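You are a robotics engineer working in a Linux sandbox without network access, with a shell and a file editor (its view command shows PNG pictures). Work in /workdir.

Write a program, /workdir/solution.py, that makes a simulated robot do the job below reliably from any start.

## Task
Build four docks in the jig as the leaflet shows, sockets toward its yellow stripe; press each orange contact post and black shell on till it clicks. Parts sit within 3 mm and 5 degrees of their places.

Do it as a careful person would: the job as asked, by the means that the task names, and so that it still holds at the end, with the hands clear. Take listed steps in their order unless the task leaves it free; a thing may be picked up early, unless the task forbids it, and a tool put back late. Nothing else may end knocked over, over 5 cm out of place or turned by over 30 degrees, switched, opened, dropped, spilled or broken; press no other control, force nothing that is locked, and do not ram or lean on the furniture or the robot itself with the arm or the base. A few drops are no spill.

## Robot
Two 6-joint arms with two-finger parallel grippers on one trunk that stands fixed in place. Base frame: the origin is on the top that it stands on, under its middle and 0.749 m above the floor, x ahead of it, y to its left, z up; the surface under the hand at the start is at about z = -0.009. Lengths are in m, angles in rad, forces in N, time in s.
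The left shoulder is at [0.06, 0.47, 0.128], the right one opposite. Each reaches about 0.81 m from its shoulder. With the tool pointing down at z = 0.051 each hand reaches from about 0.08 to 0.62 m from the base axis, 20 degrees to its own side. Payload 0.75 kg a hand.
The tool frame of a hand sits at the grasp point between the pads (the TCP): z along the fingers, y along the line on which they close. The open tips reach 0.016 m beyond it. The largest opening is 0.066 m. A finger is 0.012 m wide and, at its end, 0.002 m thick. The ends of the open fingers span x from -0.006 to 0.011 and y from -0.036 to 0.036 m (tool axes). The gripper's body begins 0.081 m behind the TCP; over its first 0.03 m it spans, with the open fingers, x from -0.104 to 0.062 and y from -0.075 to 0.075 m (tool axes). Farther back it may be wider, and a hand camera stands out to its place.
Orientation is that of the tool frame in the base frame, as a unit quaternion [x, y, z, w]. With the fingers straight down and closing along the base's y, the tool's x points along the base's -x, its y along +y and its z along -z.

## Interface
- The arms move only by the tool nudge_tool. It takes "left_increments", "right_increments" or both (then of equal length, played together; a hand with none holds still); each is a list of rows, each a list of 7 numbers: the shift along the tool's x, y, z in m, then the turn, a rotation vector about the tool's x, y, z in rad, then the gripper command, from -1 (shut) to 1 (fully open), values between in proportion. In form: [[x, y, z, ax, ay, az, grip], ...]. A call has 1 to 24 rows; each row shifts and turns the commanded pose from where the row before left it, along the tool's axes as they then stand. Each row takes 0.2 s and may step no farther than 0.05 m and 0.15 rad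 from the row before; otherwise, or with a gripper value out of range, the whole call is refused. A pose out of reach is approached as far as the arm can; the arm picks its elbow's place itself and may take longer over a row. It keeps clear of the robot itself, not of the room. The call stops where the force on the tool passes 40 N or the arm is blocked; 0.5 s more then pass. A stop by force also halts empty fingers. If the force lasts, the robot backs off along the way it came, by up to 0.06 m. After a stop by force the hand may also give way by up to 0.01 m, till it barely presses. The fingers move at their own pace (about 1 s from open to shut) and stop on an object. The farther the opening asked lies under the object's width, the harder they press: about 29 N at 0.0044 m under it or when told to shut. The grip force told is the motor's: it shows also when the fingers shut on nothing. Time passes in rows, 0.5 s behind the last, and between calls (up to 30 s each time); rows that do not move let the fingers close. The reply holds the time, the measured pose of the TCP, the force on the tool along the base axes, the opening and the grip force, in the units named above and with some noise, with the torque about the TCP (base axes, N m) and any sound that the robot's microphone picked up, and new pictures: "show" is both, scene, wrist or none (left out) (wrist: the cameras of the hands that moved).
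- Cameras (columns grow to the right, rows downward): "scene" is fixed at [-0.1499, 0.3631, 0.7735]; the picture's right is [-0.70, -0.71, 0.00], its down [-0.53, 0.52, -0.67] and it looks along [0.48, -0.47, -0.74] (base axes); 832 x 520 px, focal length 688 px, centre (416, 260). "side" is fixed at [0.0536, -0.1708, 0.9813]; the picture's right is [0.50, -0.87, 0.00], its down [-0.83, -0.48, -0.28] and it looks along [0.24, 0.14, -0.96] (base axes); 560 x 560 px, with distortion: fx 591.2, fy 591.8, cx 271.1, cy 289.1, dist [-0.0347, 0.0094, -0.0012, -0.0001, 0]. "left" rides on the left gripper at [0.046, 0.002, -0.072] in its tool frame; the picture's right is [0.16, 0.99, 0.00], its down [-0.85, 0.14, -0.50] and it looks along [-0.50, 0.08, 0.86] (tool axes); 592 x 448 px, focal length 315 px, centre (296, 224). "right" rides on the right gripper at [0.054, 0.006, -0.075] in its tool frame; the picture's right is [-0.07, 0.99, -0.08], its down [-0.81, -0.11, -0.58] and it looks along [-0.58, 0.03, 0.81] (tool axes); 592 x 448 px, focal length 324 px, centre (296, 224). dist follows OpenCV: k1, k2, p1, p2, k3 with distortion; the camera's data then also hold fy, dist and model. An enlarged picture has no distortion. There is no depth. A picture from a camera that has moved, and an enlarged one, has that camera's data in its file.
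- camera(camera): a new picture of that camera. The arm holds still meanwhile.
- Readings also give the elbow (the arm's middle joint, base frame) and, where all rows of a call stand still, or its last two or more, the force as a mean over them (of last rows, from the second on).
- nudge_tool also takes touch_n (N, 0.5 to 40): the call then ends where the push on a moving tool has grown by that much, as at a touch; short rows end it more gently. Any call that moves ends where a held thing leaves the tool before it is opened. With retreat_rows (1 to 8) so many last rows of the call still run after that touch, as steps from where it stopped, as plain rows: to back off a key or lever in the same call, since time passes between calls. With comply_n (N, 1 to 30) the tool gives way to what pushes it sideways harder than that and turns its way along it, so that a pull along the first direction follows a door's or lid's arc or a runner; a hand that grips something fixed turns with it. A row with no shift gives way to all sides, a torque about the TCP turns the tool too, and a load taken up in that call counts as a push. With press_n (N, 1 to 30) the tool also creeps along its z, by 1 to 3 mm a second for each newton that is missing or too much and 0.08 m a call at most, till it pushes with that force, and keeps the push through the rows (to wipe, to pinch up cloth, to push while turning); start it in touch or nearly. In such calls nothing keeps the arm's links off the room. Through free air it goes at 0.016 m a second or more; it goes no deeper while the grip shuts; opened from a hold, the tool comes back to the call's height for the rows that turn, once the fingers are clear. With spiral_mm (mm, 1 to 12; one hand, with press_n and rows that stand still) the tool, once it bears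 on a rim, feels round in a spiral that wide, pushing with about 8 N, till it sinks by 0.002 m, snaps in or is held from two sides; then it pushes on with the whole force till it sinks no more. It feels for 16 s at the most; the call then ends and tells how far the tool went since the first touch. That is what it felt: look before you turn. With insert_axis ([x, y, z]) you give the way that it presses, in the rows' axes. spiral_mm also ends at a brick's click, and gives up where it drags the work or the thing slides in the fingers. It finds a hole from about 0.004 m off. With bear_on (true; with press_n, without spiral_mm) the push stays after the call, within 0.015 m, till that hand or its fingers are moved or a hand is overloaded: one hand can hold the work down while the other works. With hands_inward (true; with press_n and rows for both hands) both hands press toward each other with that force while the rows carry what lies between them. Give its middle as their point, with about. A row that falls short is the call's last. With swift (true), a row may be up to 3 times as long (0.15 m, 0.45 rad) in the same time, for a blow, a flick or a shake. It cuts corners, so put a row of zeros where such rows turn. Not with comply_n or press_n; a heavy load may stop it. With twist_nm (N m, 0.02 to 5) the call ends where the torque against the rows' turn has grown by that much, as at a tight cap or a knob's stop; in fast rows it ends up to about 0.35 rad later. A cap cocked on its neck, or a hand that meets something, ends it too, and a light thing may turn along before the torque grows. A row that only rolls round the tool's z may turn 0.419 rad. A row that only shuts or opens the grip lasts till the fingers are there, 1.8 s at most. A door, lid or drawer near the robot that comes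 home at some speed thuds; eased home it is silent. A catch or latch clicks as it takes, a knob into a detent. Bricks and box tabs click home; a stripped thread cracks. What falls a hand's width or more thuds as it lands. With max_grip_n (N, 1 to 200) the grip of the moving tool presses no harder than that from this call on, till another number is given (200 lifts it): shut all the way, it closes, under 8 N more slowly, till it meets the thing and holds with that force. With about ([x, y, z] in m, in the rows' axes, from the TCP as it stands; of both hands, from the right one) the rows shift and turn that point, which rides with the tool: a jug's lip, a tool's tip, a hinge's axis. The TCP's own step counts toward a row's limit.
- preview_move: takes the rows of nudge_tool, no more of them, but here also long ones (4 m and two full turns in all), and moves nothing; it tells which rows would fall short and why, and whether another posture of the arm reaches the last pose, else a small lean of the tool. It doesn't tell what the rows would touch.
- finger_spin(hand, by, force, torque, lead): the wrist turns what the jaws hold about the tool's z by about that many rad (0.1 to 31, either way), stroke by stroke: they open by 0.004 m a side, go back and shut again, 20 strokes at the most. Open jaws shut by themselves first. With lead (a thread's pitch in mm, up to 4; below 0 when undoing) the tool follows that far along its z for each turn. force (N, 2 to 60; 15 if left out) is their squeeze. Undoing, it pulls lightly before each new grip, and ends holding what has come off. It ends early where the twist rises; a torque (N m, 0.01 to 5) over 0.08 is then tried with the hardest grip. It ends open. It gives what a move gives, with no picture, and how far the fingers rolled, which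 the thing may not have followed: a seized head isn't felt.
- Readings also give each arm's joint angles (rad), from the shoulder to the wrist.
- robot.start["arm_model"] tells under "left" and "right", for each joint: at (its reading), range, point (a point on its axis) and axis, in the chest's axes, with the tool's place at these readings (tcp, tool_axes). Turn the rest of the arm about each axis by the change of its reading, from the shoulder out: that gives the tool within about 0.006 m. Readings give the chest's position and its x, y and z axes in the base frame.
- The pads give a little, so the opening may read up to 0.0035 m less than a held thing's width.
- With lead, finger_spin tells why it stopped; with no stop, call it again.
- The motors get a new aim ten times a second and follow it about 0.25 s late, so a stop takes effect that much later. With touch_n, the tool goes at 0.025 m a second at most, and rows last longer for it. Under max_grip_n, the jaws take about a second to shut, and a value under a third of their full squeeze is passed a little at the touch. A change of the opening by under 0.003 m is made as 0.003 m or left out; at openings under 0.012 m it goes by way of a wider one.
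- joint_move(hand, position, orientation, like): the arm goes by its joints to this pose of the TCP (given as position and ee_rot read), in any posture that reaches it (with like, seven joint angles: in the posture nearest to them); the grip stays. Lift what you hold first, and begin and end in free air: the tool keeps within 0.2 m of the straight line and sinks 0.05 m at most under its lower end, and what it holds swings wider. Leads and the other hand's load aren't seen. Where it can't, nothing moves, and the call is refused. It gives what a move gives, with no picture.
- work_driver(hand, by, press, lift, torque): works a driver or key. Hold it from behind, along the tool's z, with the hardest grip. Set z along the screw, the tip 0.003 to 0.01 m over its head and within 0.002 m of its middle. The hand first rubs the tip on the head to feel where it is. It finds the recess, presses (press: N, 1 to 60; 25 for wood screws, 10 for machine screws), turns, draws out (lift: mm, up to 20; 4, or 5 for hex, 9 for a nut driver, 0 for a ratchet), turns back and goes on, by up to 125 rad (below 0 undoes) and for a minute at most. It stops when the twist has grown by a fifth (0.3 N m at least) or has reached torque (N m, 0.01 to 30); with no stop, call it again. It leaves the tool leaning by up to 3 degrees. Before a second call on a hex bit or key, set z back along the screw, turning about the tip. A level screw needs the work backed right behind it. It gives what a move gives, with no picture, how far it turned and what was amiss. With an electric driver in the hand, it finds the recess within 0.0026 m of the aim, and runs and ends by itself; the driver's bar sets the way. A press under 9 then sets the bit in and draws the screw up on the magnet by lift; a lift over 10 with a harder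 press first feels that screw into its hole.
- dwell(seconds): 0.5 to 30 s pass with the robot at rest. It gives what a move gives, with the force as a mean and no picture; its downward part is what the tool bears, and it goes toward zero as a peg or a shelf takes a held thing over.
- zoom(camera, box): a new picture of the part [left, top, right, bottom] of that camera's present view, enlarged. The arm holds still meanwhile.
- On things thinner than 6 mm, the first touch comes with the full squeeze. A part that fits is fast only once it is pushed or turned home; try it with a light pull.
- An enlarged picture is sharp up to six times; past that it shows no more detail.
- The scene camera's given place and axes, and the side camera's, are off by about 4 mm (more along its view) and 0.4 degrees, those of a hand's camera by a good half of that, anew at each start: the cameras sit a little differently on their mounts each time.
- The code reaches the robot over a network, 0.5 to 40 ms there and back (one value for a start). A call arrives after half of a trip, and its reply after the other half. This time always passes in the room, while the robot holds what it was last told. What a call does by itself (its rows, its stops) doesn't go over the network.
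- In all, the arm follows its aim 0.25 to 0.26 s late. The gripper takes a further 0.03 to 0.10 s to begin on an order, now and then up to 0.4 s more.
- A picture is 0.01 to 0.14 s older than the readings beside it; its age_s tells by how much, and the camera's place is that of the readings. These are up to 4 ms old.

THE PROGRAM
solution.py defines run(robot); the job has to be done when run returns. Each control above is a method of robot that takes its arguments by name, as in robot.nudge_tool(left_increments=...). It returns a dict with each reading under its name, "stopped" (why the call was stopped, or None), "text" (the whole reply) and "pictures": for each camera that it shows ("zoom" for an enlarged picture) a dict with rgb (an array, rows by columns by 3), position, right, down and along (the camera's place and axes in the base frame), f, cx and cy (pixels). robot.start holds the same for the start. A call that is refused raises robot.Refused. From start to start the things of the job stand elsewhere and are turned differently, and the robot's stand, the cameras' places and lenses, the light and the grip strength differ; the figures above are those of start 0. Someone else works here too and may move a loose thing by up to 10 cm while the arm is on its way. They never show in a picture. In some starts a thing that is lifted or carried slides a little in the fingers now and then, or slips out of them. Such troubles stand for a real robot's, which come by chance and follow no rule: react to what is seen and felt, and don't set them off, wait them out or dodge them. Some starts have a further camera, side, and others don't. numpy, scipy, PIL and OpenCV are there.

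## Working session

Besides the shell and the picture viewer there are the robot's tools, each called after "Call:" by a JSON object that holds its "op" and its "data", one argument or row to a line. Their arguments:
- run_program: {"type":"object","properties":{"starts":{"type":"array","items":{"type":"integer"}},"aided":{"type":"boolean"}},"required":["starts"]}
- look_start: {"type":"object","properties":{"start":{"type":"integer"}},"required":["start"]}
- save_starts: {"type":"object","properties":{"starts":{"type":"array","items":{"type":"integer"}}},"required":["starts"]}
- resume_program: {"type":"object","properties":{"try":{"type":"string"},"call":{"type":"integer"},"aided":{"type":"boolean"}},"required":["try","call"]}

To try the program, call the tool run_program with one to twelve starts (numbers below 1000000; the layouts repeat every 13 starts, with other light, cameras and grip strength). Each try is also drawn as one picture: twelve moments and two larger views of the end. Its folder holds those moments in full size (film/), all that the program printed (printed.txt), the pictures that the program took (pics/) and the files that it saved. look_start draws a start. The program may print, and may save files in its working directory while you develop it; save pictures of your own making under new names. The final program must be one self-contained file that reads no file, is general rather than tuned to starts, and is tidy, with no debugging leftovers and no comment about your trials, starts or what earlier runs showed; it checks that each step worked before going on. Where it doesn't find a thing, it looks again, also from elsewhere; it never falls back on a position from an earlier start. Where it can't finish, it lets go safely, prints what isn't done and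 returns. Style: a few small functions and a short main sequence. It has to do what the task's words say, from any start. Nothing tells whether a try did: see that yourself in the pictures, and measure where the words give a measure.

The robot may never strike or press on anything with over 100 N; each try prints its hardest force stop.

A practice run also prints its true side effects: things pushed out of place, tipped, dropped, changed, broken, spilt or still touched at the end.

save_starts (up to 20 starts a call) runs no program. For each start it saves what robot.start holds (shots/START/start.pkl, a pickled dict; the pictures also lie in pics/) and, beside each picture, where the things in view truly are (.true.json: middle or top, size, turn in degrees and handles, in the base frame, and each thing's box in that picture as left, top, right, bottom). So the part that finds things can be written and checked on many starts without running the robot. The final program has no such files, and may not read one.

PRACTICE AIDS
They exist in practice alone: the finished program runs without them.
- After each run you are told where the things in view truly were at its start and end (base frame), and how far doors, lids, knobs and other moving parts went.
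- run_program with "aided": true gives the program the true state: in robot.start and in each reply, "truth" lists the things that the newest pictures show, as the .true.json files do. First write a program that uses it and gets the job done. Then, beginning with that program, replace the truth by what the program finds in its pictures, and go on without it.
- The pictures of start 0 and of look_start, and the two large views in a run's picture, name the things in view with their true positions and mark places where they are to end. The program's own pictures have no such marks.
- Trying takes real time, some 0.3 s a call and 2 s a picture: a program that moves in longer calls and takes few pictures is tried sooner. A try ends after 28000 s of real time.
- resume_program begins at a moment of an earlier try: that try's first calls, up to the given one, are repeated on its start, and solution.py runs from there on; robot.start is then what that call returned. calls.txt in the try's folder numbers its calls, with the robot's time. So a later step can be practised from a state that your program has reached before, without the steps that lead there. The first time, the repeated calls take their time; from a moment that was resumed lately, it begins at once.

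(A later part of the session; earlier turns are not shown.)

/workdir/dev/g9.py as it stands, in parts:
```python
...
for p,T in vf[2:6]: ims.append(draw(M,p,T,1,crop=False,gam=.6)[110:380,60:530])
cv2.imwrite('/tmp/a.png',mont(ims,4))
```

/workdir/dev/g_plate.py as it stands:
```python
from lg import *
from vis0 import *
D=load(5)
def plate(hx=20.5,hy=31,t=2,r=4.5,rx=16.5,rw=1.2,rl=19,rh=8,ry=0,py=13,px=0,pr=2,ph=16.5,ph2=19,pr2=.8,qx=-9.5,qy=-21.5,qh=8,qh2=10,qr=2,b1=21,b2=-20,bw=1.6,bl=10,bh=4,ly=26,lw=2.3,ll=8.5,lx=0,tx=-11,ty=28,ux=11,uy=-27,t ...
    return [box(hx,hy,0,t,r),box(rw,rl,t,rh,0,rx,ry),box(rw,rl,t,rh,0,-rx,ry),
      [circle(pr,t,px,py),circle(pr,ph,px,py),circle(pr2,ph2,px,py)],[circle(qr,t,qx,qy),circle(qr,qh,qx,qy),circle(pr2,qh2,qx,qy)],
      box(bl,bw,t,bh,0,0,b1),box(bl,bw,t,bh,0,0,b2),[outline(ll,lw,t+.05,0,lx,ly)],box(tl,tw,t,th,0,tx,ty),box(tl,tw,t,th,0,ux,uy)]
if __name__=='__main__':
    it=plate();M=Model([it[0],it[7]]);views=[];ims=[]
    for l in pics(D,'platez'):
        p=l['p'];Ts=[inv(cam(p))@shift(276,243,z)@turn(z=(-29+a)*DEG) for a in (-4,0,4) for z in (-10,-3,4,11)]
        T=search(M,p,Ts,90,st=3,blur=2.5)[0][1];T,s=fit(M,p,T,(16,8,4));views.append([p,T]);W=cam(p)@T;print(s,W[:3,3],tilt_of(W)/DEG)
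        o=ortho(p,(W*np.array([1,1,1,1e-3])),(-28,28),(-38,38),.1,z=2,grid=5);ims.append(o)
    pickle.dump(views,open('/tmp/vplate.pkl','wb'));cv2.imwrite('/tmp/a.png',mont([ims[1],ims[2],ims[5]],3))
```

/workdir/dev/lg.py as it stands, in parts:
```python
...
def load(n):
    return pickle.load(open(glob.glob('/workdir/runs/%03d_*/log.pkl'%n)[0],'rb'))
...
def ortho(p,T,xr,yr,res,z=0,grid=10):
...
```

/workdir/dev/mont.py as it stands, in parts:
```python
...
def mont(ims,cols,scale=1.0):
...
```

```bash
cd /workdir; ls; ls dev src runs; cat src/a_geom.py; cat dev/vis0.py
```

```text
dev
pics
runs
shots
solution.py
src
start0
dev:
g10.py
g2.py
g3.py
g4.py
g5.py
g6.py
g7.py
g8.py
g9.py
g_plate.py
k1.py
kin.py
kindata.pkl
lg.py
mont.py
probe_head.py
vis0.py

runs:
002_start0
003_start0
004_start0
005_start0
006_start0
006_start5
006_start8
007_start0

src:
a_geom.py
"""Builds four docks in the jig: plate, board, ring, post and shell, as on the leaflet.

Wire models of the parts are fitted to the edges in the hand cameras' pictures, and the
hands are steered by what they see. Lengths are in mm and angles in rad.
"""
import itertools

import cv2
import numpy as np
from scipy.optimize import least_squares
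from scipy.spatial import ConvexHull
from scipy.spatial.transform import Rotation

DEG = np.pi / 180
inv, norm = np.linalg.inv, np.linalg.norm


# ---------------------------------------------------------------- poses

def pose(rot, place=(0, 0, 0)):
    out = np.eye(4)
    out[:3, :3], out[:3, 3] = rot, place
    return out


def shift(x=0.0, y=0.0, z=0.0):
    return pose(np.eye(3), (x, y, z))


def turn(x=0.0, y=0.0, z=0.0):
    return pose(cv2.Rodrigues(np.array([x, y, z], float))[0])


def moved(frame, step):
    """The frame after a shift and a turn about its own origin, both in the outer axes."""
    return pose(turn(*step[3:])[:3, :3] @ frame[:3, :3], frame[:3, 3] + step[:3])


def between(start, end):
    """The step that moved() needs to get from one frame to another."""
    spin = Rotation.from_matrix(end[:3, :3] @ start[:3, :3].T).as_rotvec()
    return np.r_[end[:3, 3] - start[:3, 3], spin]


def apply(frame, points):
    return np.asarray(points) @ frame[:3, :3].T + frame[:3, 3]


def unit(vectors):
    return vectors / (norm(vectors, axis=-1, keepdims=True) + 1e-12)


def yaw_of(frame):
    return np.arctan2(frame[1, 0], frame[0, 0])


def tilt_of(frame):
    return np.arccos(np.clip(frame[2, 2], -1, 1))
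import sys;sys.path.insert(0,'/workdir/src')
from a_geom import *
def outline(hx, hy, z, r=0.0, x=0.0, y=0.0, slope=0.0, n=4):
    a = np.linspace(0, np.pi / 2, 2*n+1)[1::2] if r else np.zeros(1)
    if r and r<max(hx,hy): a=np.linspace(0,np.pi/2,n)
    pts = np.concatenate([np.c_[sx * (hx - r) + r * np.cos(a + k * np.pi / 2), sy * (hy - r) + r * np.sin(a + k * np.pi / 2)]
                          for k, (sx, sy) in enumerate([(1, 1), (-1, 1), (-1, -1), (1, -1)])]) + (x, y)
    return np.c_[pts, z + slope * pts[:, 1]]
def circle(r,z,x=0,y=0): return outline(r,r,z,r,x,y,n=6 if r>5 else 4)
def box(hx,hy,z0,z1,r=0,x=0,y=0): return [outline(hx,hy,z,r,x,y) for z in (z0,z1)]
class Model:
    def __init__(s,items,step=1.5):
        """items: lists of rings; one ring = a mark"""
        V=[];rows=[];s.solids=[];off=0
        for it,rings in enumerate(items):
            R=np.array(rings);m,n=R.shape[:2];idx=off+np.arange(m*n).reshape(m,n);off+=m*n;V.append(R.reshape(-1,3))
            cap=lambda r:unit(np.cross(r-r.mean(0),np.roll(r,-1,0)-r.mean(0)).sum(0))
            if m==1:
                for j in range(n): rows.append((idx[0,j],idx[0,(j+1)%n],cap(R[0]),cap(R[0]),True,it))
                continue
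            nx=np.roll(R,-1,1)
            F=unit(np.cross(nx[1:]-R[:-1],R[1:]-nx[:-1]))
            F=np.concatenate([np.tile(-cap(R[0]),(1,n,1)),F,np.tile(cap(R[-1]),(1,n,1))])
            for i in range(m):
                for j in range(n):
                    rows.append((idx[i,j],idx[i,(j+1)%n],F[i,j],F[i+1,j],F[i,j]@F[i+1,j]<.6,it))
                    if i: rows.append((idx[i-1,j],idx[i,j],F[i,j-1],F[i,j],F[i,j-1]@F[i,j]<.6,it))
            s.solids.append(np.unique(ConvexHull(R.reshape(-1,3)).equations.round(5),axis=0))
        s.V=np.concatenate(V);S=[]
        for a,b,n1,n2,cr,it in rows:
            L=norm(s.V[b]-s.V[a]);k=max(1,int(round(L/step)))
            for t in (np.arange(k)+.5)/k: S.append((a,b,t,*n1,*n2,cr,it,min(1,L/step)))
        S=np.array(S);s.a=S[:,0].astype(int);s.b=S[:,1].astype(int);s.t=S[:,2:3];s.n1=S[:,3:6];s.n2=S[:,6:9];s.crease=S[:,9]>0;s.item=S[:,10].astype(int);s.w=S[:,11]
        s.P=s.points(s.V);s.D=unit(s.V[s.b]-s.V[s.a])
    def points(s,V): return V[s.a]*(1-s.t)+V[s.b]*s.t
    def hides(s,eye,P,margin=-.03):
        out=np.zeros(len(P),bool)
        for E in s.solids:
            a=E[:,:3]@eye+E[:,3]-margin;b=P@E[:,:3].T+E[:,3]-margin
            with np.errstate(all='ignore'): t=a/(a-b)
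            t0=np.where(a>0,np.where(b>=0,2,t),0).max(1);t1=np.where((a<=0)&(b>0),t,1).min(1)
            out|=t0<t1
        return out
    def visible(s,eye,sil=False):
        v=unit(eye-s.P);c1=(v*s.n1).sum(1);c2=(v*s.n2).sum(1)
        ok=((c1>0)!=(c2>0))|(s.crease&(np.minimum(c1,c2)>.15)&((not sil)|((s.n1==s.n2).all(1))))
        i=np.flatnonzero(ok);return i[~s.hides(eye,s.P[i]+(s.n1+s.n2)[i]*(.3 if sil else 0)+[0,0,.01])]
def proj(p,X): return X[...,:2]/X[...,2:]*p['f']+(p['cx']-.5,p['cy']-.5)
def cam(p): return pose(Rotation.from_matrix(np.c_[p['right'],p['down'],p['along']]).as_matrix(),np.array(p['position'])*1e3)
def peaks(p,uv,nrm,R,K=4):
    if 'F' not in p: p['F']=cv2.GaussianBlur(p['rgb'].astype('f'),(0,0),.7)
    s=np.arange(-R-1.5,R+1.6,.5);tg=nrm[:,::-1]*(1,-1);prof=0
    for o in (-1.2,0,1.2):
        m=(uv[:,None]+o*tg[:,None]+s[None,:,None]*nrm[:,None]).astype('f');prof=prof+cv2.remap(p['F'],m[...,0],m[...,1],cv2.INTER_CUBIC,borderMode=cv2.BORDER_REPLICATE)/3
    g=norm(prof[:,2:]-prof[:,:-2],axis=2)/1.73;s=s[1:-1]
    l,c,r=g[:,:-2],g[:,1:-1],g[:,2:];st=np.where((c>l)&(c>=r),c,0);pos=s[1:-1]+.25*(l-r)/np.minimum(l-2*c+r,-1e-6)
    o=np.argsort(-st,1)[:,:K];return np.take_along_axis(pos,o,1).clip(-99,99),np.take_along_axis(st,o,1)
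def lines(M,p,T,R,sil=False):
    i=M.visible(inv(T)[:3,3],sil);X=apply(T,M.P[i]);uv=proj(p,X);H,W=p['rgb'].shape[:2]
    k=(uv[:,0]>3)&(uv[:,0]<W-4)&(uv[:,1]>3)&(uv[:,1]<H-4)&(X[:,2]>10);i,X,uv=i[k],X[k],uv[k]
    tg=unit(proj(p,X+.1*M.D[i]@T[:3,:3].T)-uv);nrm=tg[:,::-1]*(1,-1)
    g=np.c_[nrm,-(nrm*X[:,:2]).sum(1)/X[:,2]]*p['f']/X[:,2:]
    J=np.c_[g,np.cross(X-T[:3,3],g)]
    return (i,J,*peaks(p,uv,nrm,R))
def estep(pos,st,pred,sig,floor=2.5):
    q=(st**2/(st**2+floor**2))*(st/(st.max(1,keepdims=True)+1e-6))**.5
    w=q*np.exp(-.5*((pos-pred[:,None])/sig)**2);W=w.sum(1)
    return W/(W+.25),(w*pos).sum(1)/(W+1e-9)
def fit(M,p,T,Rs=(12,6,3),sil=False,prior=(20,.2)):
    T0=T;Pr=np.diag([prior[0]**-2]*3+[prior[1]**-2]*3)
    for R in Rs:
        i,J,pos,st=lines(M,p,T,R,sil);d=np.zeros(6);e=between(T,T0)
        for sig in np.geomspace(R/2,max(R/6,.5),6):
            w,m=estep(pos,st,J@d,sig);w=w*M.w[i]
            H=J.T@(J*w[:,None])/sig**2/4;d=np.linalg.solve(H+Pr,J.T@(w*m)/sig**2/4+Pr@e)
        T=moved(T,d)
    return T,w.sum()/M.w[i].sum()/.8
def search(M,p,Ts,R,sil=False,st=2,blur=1.5,top=1):
    im=cv2.GaussianBlur(p['rgb'].astype('f'),(0,0),blur);gx=cv2.Sobel(im,-1,1,0)/8;gy=cv2.Sobel(im,-1,0,1)/8
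    a=(gx*gx-gy*gy).mean(2);b=(2*gx*gy).mean(2);n=(gx*gx+gy*gy).mean(2)+(3/blur)**2;a/=n;b/=n
    H,W=a.shape;o=np.arange(-R,R+1,st);res=[]
    for T in Ts:
        i=M.visible(inv(T)[:3,3],sil);i=i[::max(1,len(i)//300)];X=apply(T,M.P[i]);uv=proj(p,X);tg=unit(proj(p,X+.1*M.D[i]@T[:3,:3].T)-uv)
        u=np.round(uv[:,0]).astype(int)[:,None,None]+o[None,None,:];v=np.round(uv[:,1]).astype(int)[:,None,None]+o[None,:,None]
        ok=(u>=0)&(u<W)&(v>=0)&(v<H);k=v.clip(0,H-1)*W+u.clip(0,W-1)
        sc=((a.ravel()[k]*(tg[:,1]**2-tg[:,0]**2)[:,None,None]-b.ravel()[k]*(2*tg[:,0]*tg[:,1])[:,None,None])*ok*M.w[i][:,None,None]).mean(0)
        y,x=np.unravel_index(sc.argmax(),sc.shape);res.append((sc.max(),moved(T,np.r_[o[x]*T[2,3]/p['f'],o[y]*T[2,3]/p['f'],0,0,0,0])))
    res.sort(key=lambda r:-r[0]);return res[:top]
def draw(M,p,T,sc=2,sil=False,crop=True,gam=1):
    o=cv2.resize((255*(p['rgb'][...,::-1]/255.)**gam).astype('uint8'),None,fx=sc,fy=sc,interpolation=cv2.INTER_CUBIC)
    uv=(proj(p,apply(T,M.P[M.visible(inv(T)[:3,3],sil)]))+.5)*sc-.5
    for u,v in uv: cv2.circle(o,(int(u*16),int(v*16)),12,(255,0,255),-1,cv2.LINE_AA,4)
    if crop:
        a=np.maximum(uv.min(0)-15,0).astype(int);b=(uv.max(0)+15).astype(int);o=o[a[1]:b[1],a[0]:b[0]]
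    return o
def bundle(build,par,free,views,its=6,R=4,sil=False,step=1.5,verbose=True):
    par=dict(par);p0=dict(par)
    for it in range(its):
        M=Model(build(**par),step);dP=[]
        for k in free:
            V=np.concatenate([np.array(r).reshape(-1,3) for r in build(**{**par,k:par[k]+1e-3})]);dP.append((M.points(V)-M.P)/1e-3)
        dP=np.array(dP);A=np.eye(len(free))*2.;B=np.array([p0[k]-par[k] for k in free])*.5;sc=[]
        Rk=R if it<its-2 else 3
        for v in views:
            v[1],s=fit(M,v[0],v[1],(Rk,),sil);sc.append(s);i,J,pos,st=lines(M,v[0],v[1],Rk,sil)
            w,m=estep(pos,st,np.zeros(len(i)),Rk/3.);w=w*M.w[i]
            Jp=np.einsum('nk,pnk->np',J[:,:3]@v[1][:3,:3],dP[:,i]);Hi=inv(J.T@(J*w[:,None])+1e-6*np.eye(6));C=Jp.T@(J*w[:,None])
            A+=Jp.T@(Jp*w[:,None])-C@Hi@C.T;B+=Jp.T@(w*m)-C@Hi@J.T@(w*m)
        d=np.linalg.solve(A,B)
        for k,x in zip(free,d): par[k]+=x
    if verbose: print(', '.join('%s=%.2f(%.2f)'%(k,par[k],e) for k,e in zip(free,np.sqrt(np.diag(inv(A))))),np.round(sc,2))
    return par
```

```bash
cd /workdir; cat dev/probe_head.py dev/kin.py dev/lg.py dev/mont.py
```

```text
import numpy as np, pickle, time, os, sys
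from scipy.spatial.transform import Rotation as Rot
np.set_printoptions(precision=2,suppress=True,linewidth=200)
LOG=[]
def pose(R,p):
    T=np.eye(4);T[:3,:3]=R;T[:3,3]=p;return T
DOWN=np.diag([-1.,1,-1])
def down(p,yaw=0,pitch=0,roll=0):
    return pose(Rot.from_euler('ZYX',[yaw,pitch,roll],degrees=True).as_matrix()@DOWN,p)
def read(r,h): return pose(Rot.from_quat(r[h+'_ee_rot']).as_matrix(),r[h+'_position'])
def diff(A,B): return np.r_[(A[:3,3]-B[:3,3])*1e3,np.degrees(Rot.from_matrix(A[:3,:3]@B[:3,:3].T).as_rotvec())]
class Arm:
    def __init__(s,robot,h):
        s.robot=robot;s.h=h;s.r=robot.start;s.cmd=read(s.r,h);s.g=1
    def rows(s,T,step=.03,n=None):
        d=diff(T,s.cmd)
        n=n or max(1,int(np.ceil(max(np.linalg.norm(d[:3])/1e3/step,np.radians(np.linalg.norm(d[3:]))/.12))))
        out=[];C=s.cmd
        for i in range(1,n+1):
            N=pose(Rot.from_rotvec(np.radians(d[3:])*i/n).as_matrix()@s.cmd[:3,:3],s.cmd[:3,3]+d[:3]/1e3*i/n)
            D=np.linalg.inv(C)@N;C=N
            out.append([*map(float,D[:3,3]),*map(float,Rot.from_matrix(D[:3,:3]).as_rotvec()),s.g])
        s.cmd=T
        return out
    def go(s,T,step=.03,hold=0,tag='',quiet=False,**kw):
        rows=s.rows(T,step)+[[0]*6+[s.g]]*hold
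        return s.send(rows,tag,quiet,**kw)
    def send(s,rows,tag='',quiet=False,**kw):
        t=time.time()
        for i in range(0,len(rows),24):
            s.r=s.robot.nudge_tool(**{s.h+'_increments':rows[i:i+24]},**kw)
        s.T=read(s.r,s.h)
        LOG.append(dict(kind='move',h=s.h,tag=tag,cmd=s.cmd.copy(),r={k:v for k,v in s.r.items() if k!='pictures'}))
        if not quiet: print(s.h[0],tag,'t',s.r['time'],'real %.1f'%(time.time()-t),'pos',s.T[:3,3]*1e3,'err',diff(s.T,s.cmd),'F',s.r[s.h+'_wrist_force'],'w',s.r[s.h+'_width'],s.r['stopped'] or '')
        return s.r
    def shift(s,d,**kw):
        T=s.cmd.copy();T[:3,3]+=d;return s.go(T,**kw)
    def pic(s,tag='',box=None,cam=None):
        cam=cam or s.h
        t=time.time()
        r=s.robot.camera(camera=cam) if box is None else s.robot.zoom(camera=cam,box=[int(b) for b in box])
        p=list(r['pictures'].values())[0]
        LOG.append(dict(kind='pic',h=s.h,cam=cam,box=box,tag=tag,p=p,truth=r.get('truth'),r={k:v for k,v in s.r.items() if k!='pictures'},real=time.time()-t))
        return p
    def zoom_at(s,cam,X,z,tag=''):
        p=s.robot.start['pictures'][cam];H,W=p['rgb'].shape[:2]
        C=pose(np.c_[p['right'],p['down'],p['along']],p['position'])
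        if cam==s.h: C=read(s.r,s.h)@np.linalg.inv(read(s.robot.start,s.h))@C
        q=C[:3,:3].T@(np.array(X)-C[:3,3]);u=p['f']*q[0]/q[2]+p['cx'];v=p['f']*q[1]/q[2]+p['cy']
        u=np.clip(u,W/z/2,W-W/z/2);v=np.clip(v,H/z/2,H-H/z/2)
        return s.pic(tag,[u-W/z/2,v-H/z/2,u+W/z/2,v+H/z/2],cam)
def run(robot):
    try: main(robot)
    finally: pickle.dump(dict(start=robot.start,log=LOG),open('log.pkl','wb'))
import numpy as np
from scipy.spatial.transform import Rotation as Rot
from probe_head import *
class Kin:
    def __init__(s,start,h):
        m=start['arm_model'][h];k=[0,1,3,4,5,6]
        s.at=np.array(m['at'])[k];s.pt=np.array(m['point'])[k]+[0,0,start['chest position'][2]];s.ax=np.array(m['axis'])[k];s.ax/=np.linalg.norm(s.ax,axis=1)[:,None]
        s.range=np.array(m['range'])[k]
        s.T0=pose(Rot.from_matrix(np.array(m['tool_axes']).T).as_matrix(),np.array(m['tcp'])+[0,0,start['chest position'][2]])
    def fk(s,q,jac=False):
        T=np.eye(4);A=[];P=[]
        for a,p,d in zip(s.ax,s.pt,q-s.at):
            A.append(T[:3,:3]@a);P.append(T[:3,:3]@p+T[:3,3])
            R=Rot.from_rotvec(a*d).as_matrix();T=T@pose(R,p-R@p)
        T=T@s.T0
        if not jac: return T
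        A=np.array(A);return T,np.r_[np.cross(A,T[:3,3]-np.array(P)).T,A.T]
    def ik(s,T,q):
        q=np.array(q,float)
        for i in range(30):
            C,J=s.fk(q,True);e=np.r_[T[:3,3]-C[:3,3],Rot.from_matrix(T[:3,:3]@C[:3,:3].T).as_rotvec()]
            if np.abs(e).max()<1e-6:break
            d=np.linalg.solve(J.T@J+1e-6*np.eye(6),J.T@e);q+=d*min(1,.3/np.abs(d).max())
        return q
def jq(r,h): return np.array(r[h+'_joint angles'])[[0,1,3,4,5,6]]
import pickle,glob,cv2,numpy as np
from mont import mont
def load(n):
    return pickle.load(open(glob.glob('/workdir/runs/%03d_*/log.pkl'%n)[0],'rb'))
def pics(D,tag): return [l for l in D['log'] if l['kind']=='pic' and l['tag']==tag]
def bgr(l): return np.ascontiguousarray(l['p']['rgb'][...,::-1])
def ortho(p,T,xr,yr,res,z=0,grid=10):
    xs=np.arange(xr[0],xr[1],res);ys=np.arange(yr[1],yr[0],-res)
    X,Y=np.meshgrid(xs,ys);P=np.stack([X,Y,X*0+z],-1)*1e-3@T[:3,:3].T+T[:3,3]-p['position']
    u=p['f']*(P@p['right'])/(P@p['along'])+p['cx']-.5;v=p['f']*(P@p['down'])/(P@p['along'])+p['cy']-.5
    o=cv2.remap(np.ascontiguousarray(p['rgb'][...,::-1]),u.astype('f'),v.astype('f'),cv2.INTER_CUBIC)
    if grid:
        for x in np.arange(np.ceil(xr[0]/grid)*grid,xr[1],grid):
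            c=int(round((x-xr[0])/res));o[::4,c]=(255,0,255);cv2.putText(o,'%d'%x,(c+1,10),0,.35,(0,255,255))
        for y in np.arange(np.floor(yr[1]/grid)*grid,yr[0],-grid):
            c=int(round((yr[1]-y)/res));o[c,::4]=(255,0,255);cv2.putText(o,'%d'%y,(0,c-1),0,.35,(0,255,255))
    return o
import sys,cv2,numpy as np
def mont(ims,cols,scale=1.0):
    ims=[cv2.imread(i) if isinstance(i,str) else i for i in ims]
    if scale!=1: ims=[cv2.resize(i,None,fx=scale,fy=scale,interpolation=cv2.INTER_AREA if scale<1 else cv2.INTER_CUBIC) for i in ims]
    h=max(i.shape[0] for i in ims);w=max(i.shape[1] for i in ims)
    rows=(len(ims)+cols-1)//cols
    o=np.zeros((rows*h,cols*w,3),np.uint8)
    for k,i in enumerate(ims):
        o[k//cols*h:k//cols*h+i.shape[0],k%cols*w:k%cols*w+i.shape[1]]=i
    return o
if __name__=='__main__':
    cv2.imwrite(sys.argv[1],mont(sys.argv[4:],int(sys.argv[2]),float(sys.argv[3])))
```

View /workdir/start0/pics/000_scene.png

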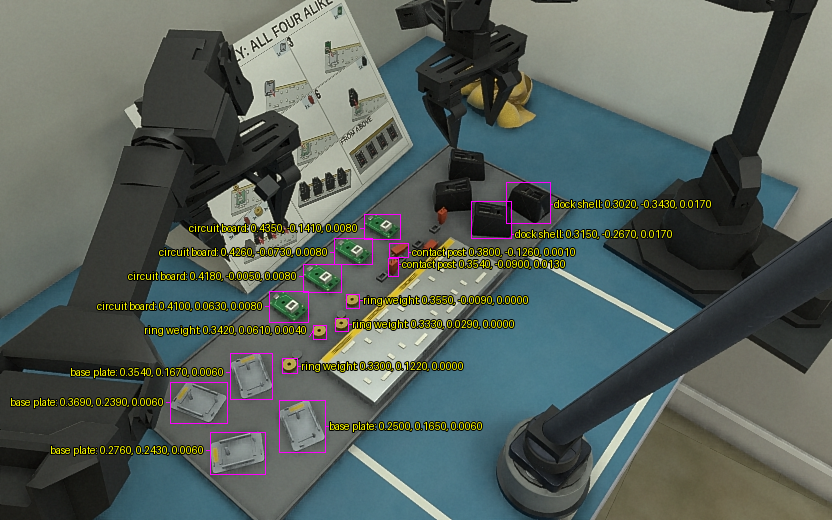

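```bash
cd /workdir; ls shots/1 shots/1/pics; cat > dev/o1.py <<'E'
import pickle,sys,cv2,numpy as np
sys.path.insert(0,'dev')
from lg import *
ims=[]
for n in range(13):
    s=pickle.load(open(f'shots/{n}/start.pkl','rb'))
    p=s['pictures']['scene']
    T=np.eye(4);T[:3,:3]=[[0,1,0],[-1,0,0],[0,0,1]]
    o=ortho(p,T,(-500,450),(60,560),1.5,0,0);cv2.putText(o,str(n)+' '+' '.join(s['pictures']),(5,15),0,.5,(0,255,255));ims.append(o)
cv2.imwrite('/tmp/a.png',mont(ims,3))
E
python dev/o1.py
```

```text
shots/1:
pics
start.pkl

shots/1/pics:
000_left.json
000_left.png
000_left.true.json
000_right.json
000_right.png
000_right.true.json
000_scene.json
000_scene.png
000_scene.true.json
000_side.json
000_side.png
000_side.true.json
```

View /tmp/a.png

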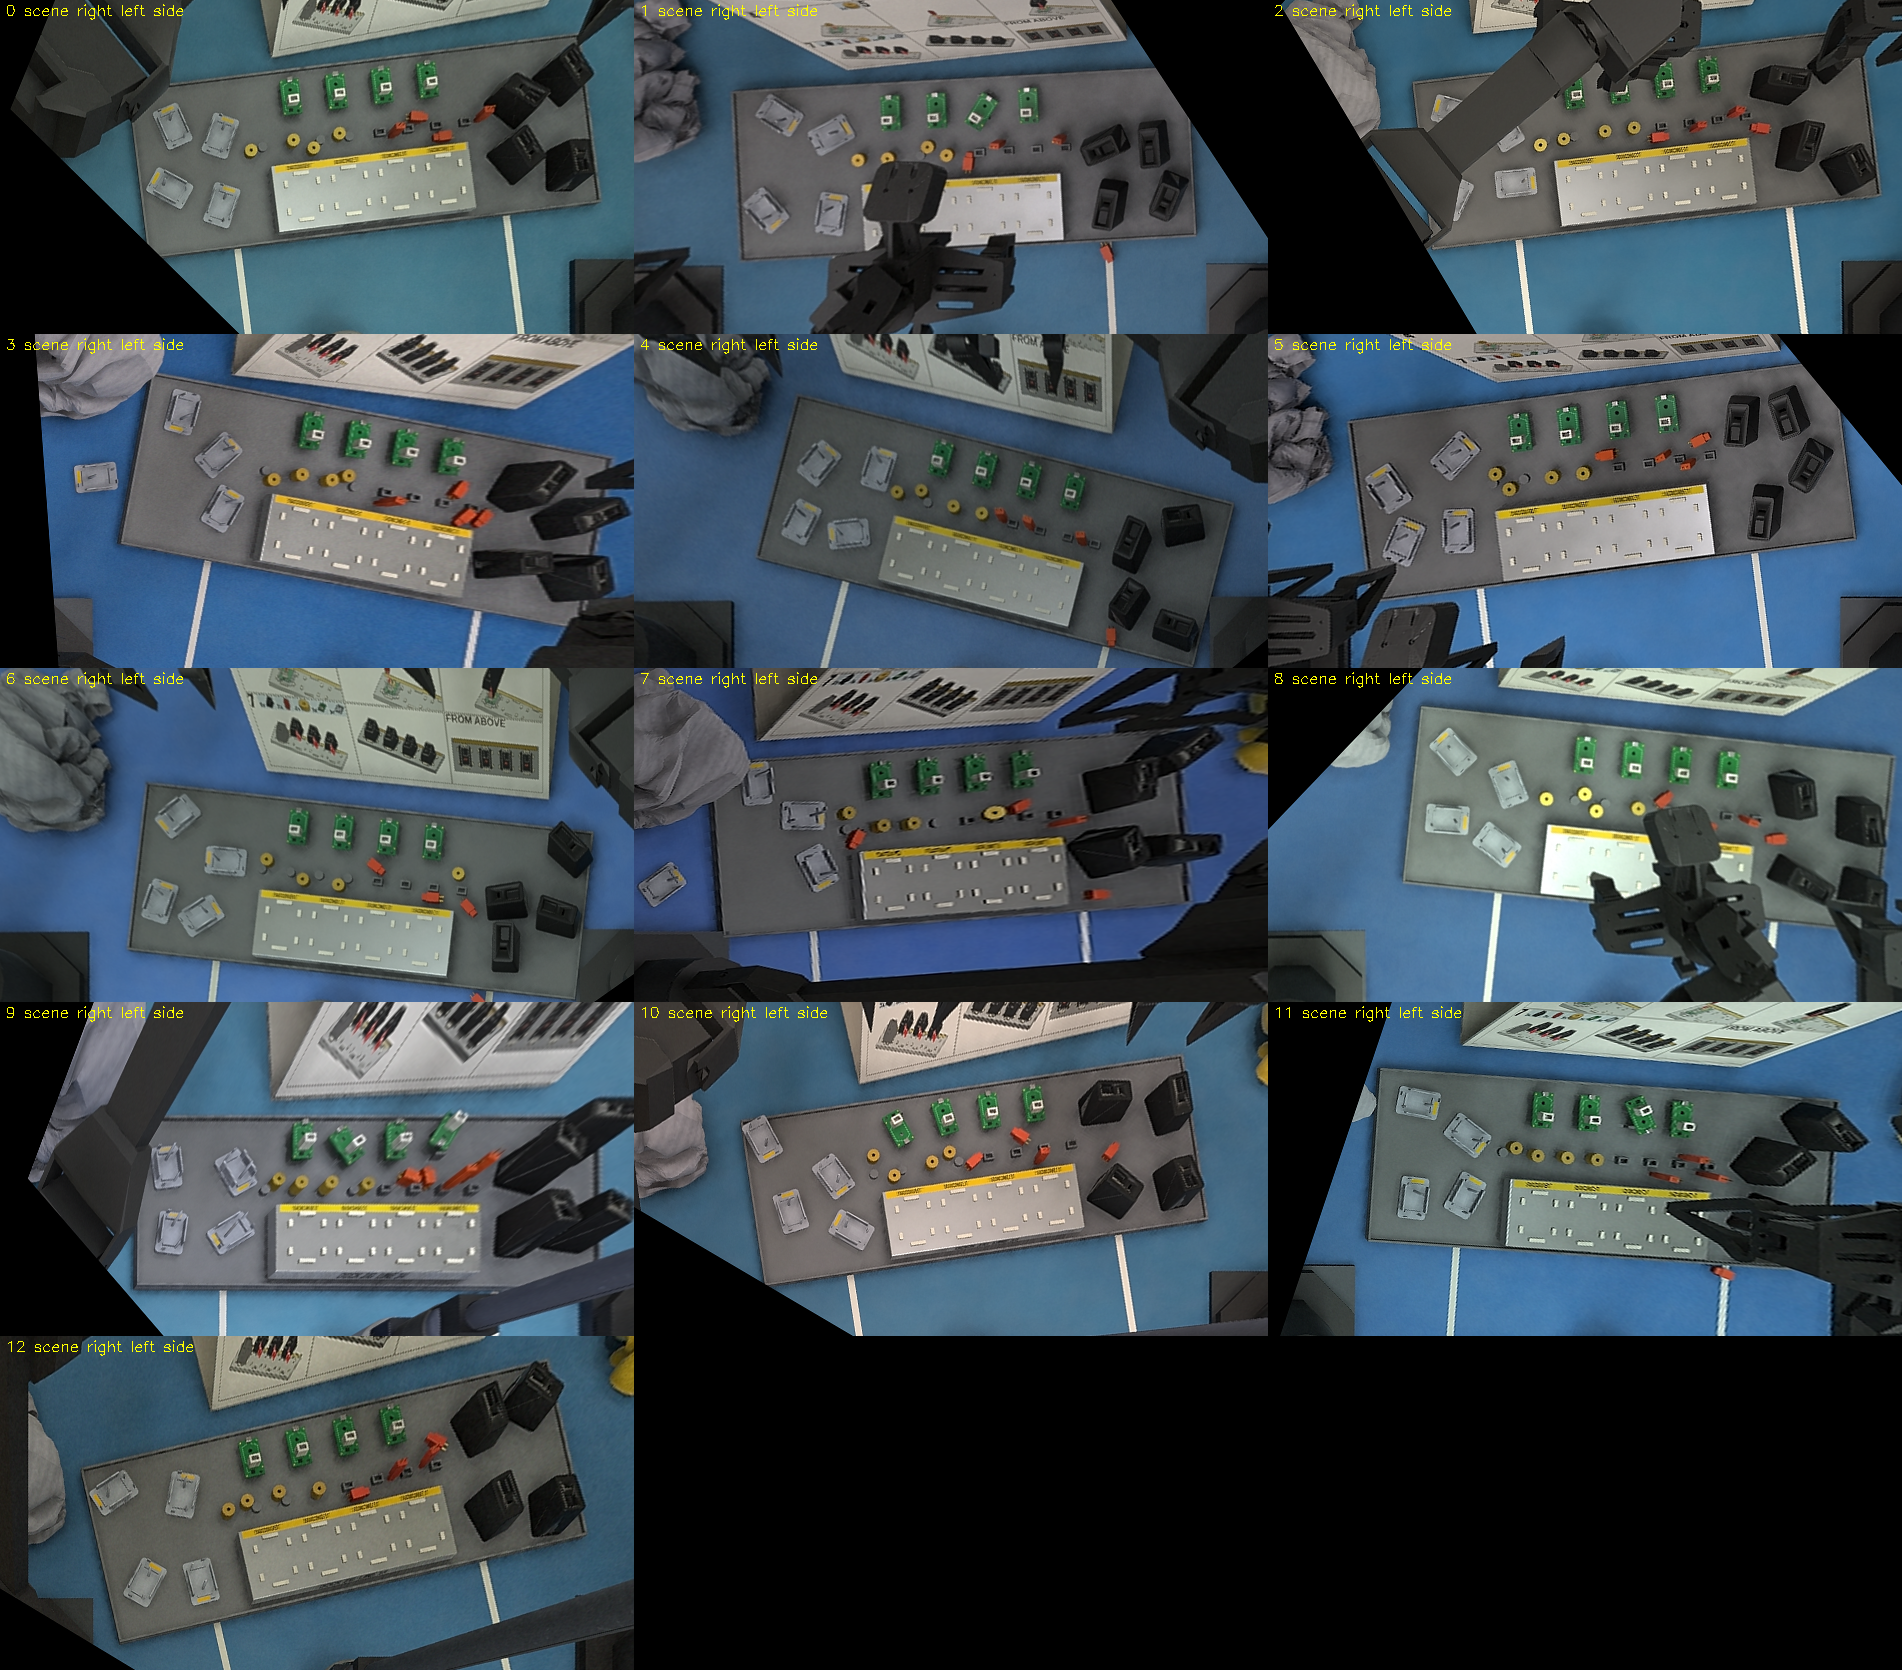

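```bash
cd /workdir; python -c "
import pickle,numpy as np
np.set_printoptions(precision=4,suppress=True,linewidth=200)
for n in (0,5):
  s=pickle.load(open(f'shots/{n}/start.pkl','rb'))
  print(list(s.keys()),s['chest position'],s['chest axes'])
  for h in ('left','right'):
    m=s['arm_model'][h]
    for k,v in m.items(): print(h,k,v)
  break
"; cat dev/k1.py; cat dev/g9.py | head -60; ls runs/007_start0/pics | head; head -5 runs/007_start0/calls.txt
```

```text
['stopped', 'text', 'time', 'left_position', 'left_ee_rot', 'left_wrist_force', 'left_moment', 'left_width', 'left_grasp_force', 'left_joint angles', 'left_elbow', 'right_position', 'right_ee_rot', 'right_wrist_force', 'right_moment', 'right_width', 'right_grasp_force', 'right_joint angles', 'right_elbow', 'chest position', 'chest axes', 'pictures', 'arm_model'] [-0.0, -0.0001, 0.128] [[1.0, -0.0003, 0.0], [0.0003, 1.0, 0.0], [0.0, 0.0, 1.0]]
left at [0.89727, 0.28449, 0.0, 1.06413, 0.0014, 1.80642, 0.89658]
left range [[-3.05433, 3.05433], [-1.81514, 1.22173], [0.0, 0.0], [0.03491, 3.10669], [-3.05433, 3.05433], [-1.8326, 2.19911], [-3.05433, 3.05433]]
left point [[0.06, 0.47, -0.048], [0.06, 0.47, 0.0], [0.06, 0.47, 0.0], [0.1482, 0.3595, 0.2713], [0.2698, 0.207, 0.3154], [0.3307, 0.1308, 0.3374], [0.3297, 0.1318, 0.2327]]
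left axis [[0.0, 0.0, -1.0], [0.7817, 0.6237, 0.0], [0.0, 0.0, 0.0], [0.7817, 0.6237, 0.0], [-0.6083, 0.7624, -0.2205], [0.7819, 0.6235, -0.0013], [0.0094, -0.0096, 0.9999]]
left slides [False, False, False, False, False, False, False]
left tcp [0.3289, 0.1327, 0.1377]
left tool_axes [[-1.0, 0.0002, 0.0086], [0.0003, 1.0, 0.0096], [-0.0086, 0.0096, -0.9999]]
right at [0.86778, 0.07034, 0.0, 1.41948, -0.0007, 1.66539, 0.86603]
right range [[-3.05433, 3.05433], [-1.81514, 1.22173], [0.0, 0.0], [0.03491, 3.10669], [-3.05433, 3.05433], [-1.8326, 2.19911], [-3.05433, 3.05433]]
right point [[0.06, -0.47, -0.048], [0.06, -0.47, 0.0], [0.06, -0.47, 0.0], [0.112, -0.4086, 0.2951], [0.2409, -0.2565, 0.3113], [0.3054, -0.1805, 0.3194], [0.3045, -0.1816, 0.2146]]
right axis [[0.0, 0.0, 1.0], [-0.7629, 0.6465, 0.0], [0.0, 0.0, 0.0], [-0.7629, 0.6465, 0.0], [0.6444, 0.7604, 0.0809], [-0.7629, 0.6465, -0.0006], [-0.0083, -0.0108, -0.9999]]
right slides [False, False, False, False, False, False, False]
right tcp [0.3038, -0.1826, 0.1196]
right tool_axes [[-1.0, -0.0009, 0.0076], [-0.001, 0.9999, -0.0108], [-0.0075, -0.0108, -0.9999]]
from lg import *
from vis0 import *
import kin
np.set_printoptions(precision=1,suppress=True,linewidth=200)
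O=pickle.load(open('kindata.pkl','rb'))
for st,o in O.items():
  for h in('left','right'):
    K=kin.Kin(o['start'],h);A=[];B=[];Q=[];QC=[];JZ=[]
    for r in o['res']:
        if r['h']!=h: continue
        q=K.ik(kin.read(r['r'],h),kin.jq(r['r'],h));J=K.fk(q,True)[1];Q.append(q);QC.append(r['qc']);JZ.append(J[2])
        A.append(r['qc']-q);B.append(-J.T@np.r_[r['r'][h+'_wrist_force'],r['r'][h+'_moment']])
    A=np.array(A);B=np.array(B);Q=np.array(Q);JZ=np.array(JZ);f=[np.polyfit(A[:,j],B[:,j],1) for j in range(6)]
    print(st,h,'K',np.array([x[0] for x in f]),'zero at',np.array([-x[1]/x[0]*1e3 for x in f]),'res',np.array([np.std(B[:,j]-np.polyval(f[j],A[:,j]))/f[j][0]*1e3 for j in range(6)]))
    d=np.diff(Q,axis=0)[:45];a=A[1:46]*1e3
    for sg in(1,-1): print('   ',sg,np.array([a[sg*d[:,j]>.01,j].mean() for j in range(6)]),np.array([a[sg*d[:,j]>.01,j].std() for j in range(6)]),'sh',np.polyfit(-JZ[1:46,1][sg*d[:,1]>.01]-.5,a[sg*d[:,1]>.01,1],1))
from g_plate import *
vs=pickle.load(open('/tmp/vshell.pkl','rb'))
def shell(hx,hy,r,tx,ty,tr,tc,h,sl,z1,ox,oy,oc,ax,ay,ac,mx,my,mh,t0,o0,a0,oz,az):
    k=sl/100
    return [[outline(hx-.05,hy-.05,0,r),outline(hx,hy,z1,r),outline(tx+mx,ty+my,h-mh,tr+.3,t0,tc,k),outline(tx,ty,h,tr,t0,tc,k)],[outline(ox,oy,h+.05+abs(oz),0,o0,oc,k)],[outline(ax,ay,h+.05+abs(az),1.5,a0,ac,k)]]
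par=dict(hx=20.8,hy=31.3,r=3.5,tx=14,ty=27.5,tr=3,tc=0,h=37.2,sl=15,z1=2,ox=4.6,oy=1.9,oc=-8.4,ax=6.9,ay=9.6,ac=12.5,mx=.7,my=.5,mh=2,t0=0,o0=.3,a0=2.2,oz=.1,az=.1)
M=Model(shell(**par))
for v in vs:
    Ts=[v[1]@turn(a*DEG,b*DEG,0) for a in range(-8,9,2) for b in range(-6,7,2)]
    v[1],s=max([fit(M,v[0],T,(10,6,4)) for _,T in search(M,v[0],Ts,12,blur=2,top=4)],key=lambda r:r[1]);v.append(s)
print(np.round([v[2] for v in vs],2));vs=[v[:2] for v in vs if v[2]>.55]
par=bundle(shell,par,[k for k in par if k not in('hy','mh','z1','mx','my','oz','az')],vs,8,4)
par=bundle(shell,par,[k for k in par if k not in('hy','mh','oz','az')],vs,8,3)
M=Model(shell(**par),1.2)
ims=[draw(M,p,T,1.4,sil=False)[:340,:400] for p,T in vs[1:5]]
# fingers
import kin
def finger(x0,x1,z,y0,y1,a0,a1,b0,b1,L=25):
    it=[]
    for sg in(1,-1):
        it.append([outline((x1-x0+(a0+a1)*k)/2,(y1-y0+(b1-b0)*k)/2,z-L*k,0,(x1+x0+(a1-a0)*k)/2,sg*(33+(y0+y1+(b0+b1)*k)/2)) for k in(1,0)])
    return it
par=dict(x0=-4,x1=6,z=16,y0=0,y1=1.5,a0=7,a1=7,b0=0,b1=10);M=Model(finger(**par),1);vf=[]
for s in range(20):
    S=pickle.load(open(f'../shots/{s}/start.pkl','rb'))
    for h in('left','right'):
        T=kin.read(S,h);T[:3,3]*=1e3;p=S['pictures'][h];vf.append([p,inv(cam(p))@T])
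X=np.array([inv(v[1]) for v in vf]);print('cam',X[:,:3,3].min(0),X[:,:3,3].max(0),X[:,:3,2].min(0),X[:,:3,2].max(0),X[:,0,0].min(),X[:,0,0].max(),[f(v[0]['f'] for v in vf) for f in(min,max)])
pickle.dump(vf,open('/tmp/vf.pkl','wb'))
for p,T in vf[2:6]: ims.append(draw(M,p,T,1,crop=False,gam=.6)[110:380,60:530])
cv2.imwrite('/tmp/a.png',mont(ims,4))
000_left.json
000_left.png
000_right.json
000_right.png
000_scene.json
000_scene.png
000_side.json
000_side.png
006_zoom.json
006_zoom.png
1 5.2 s nudge_tool
2 10.1 s nudge_tool
3 15.1 s nudge_tool
4 15.1 s zoom
5 15.1 s zoom
```

```bash
cd /workdir; python dev/mont.py /tmp/a.png 4 0.7 shots/{0,1,2,3,4,5}/pics/000_{left,right}.png; grep -l -i finger dev/g*.py
```

```text
dev/g10.py
dev/g9.py
```

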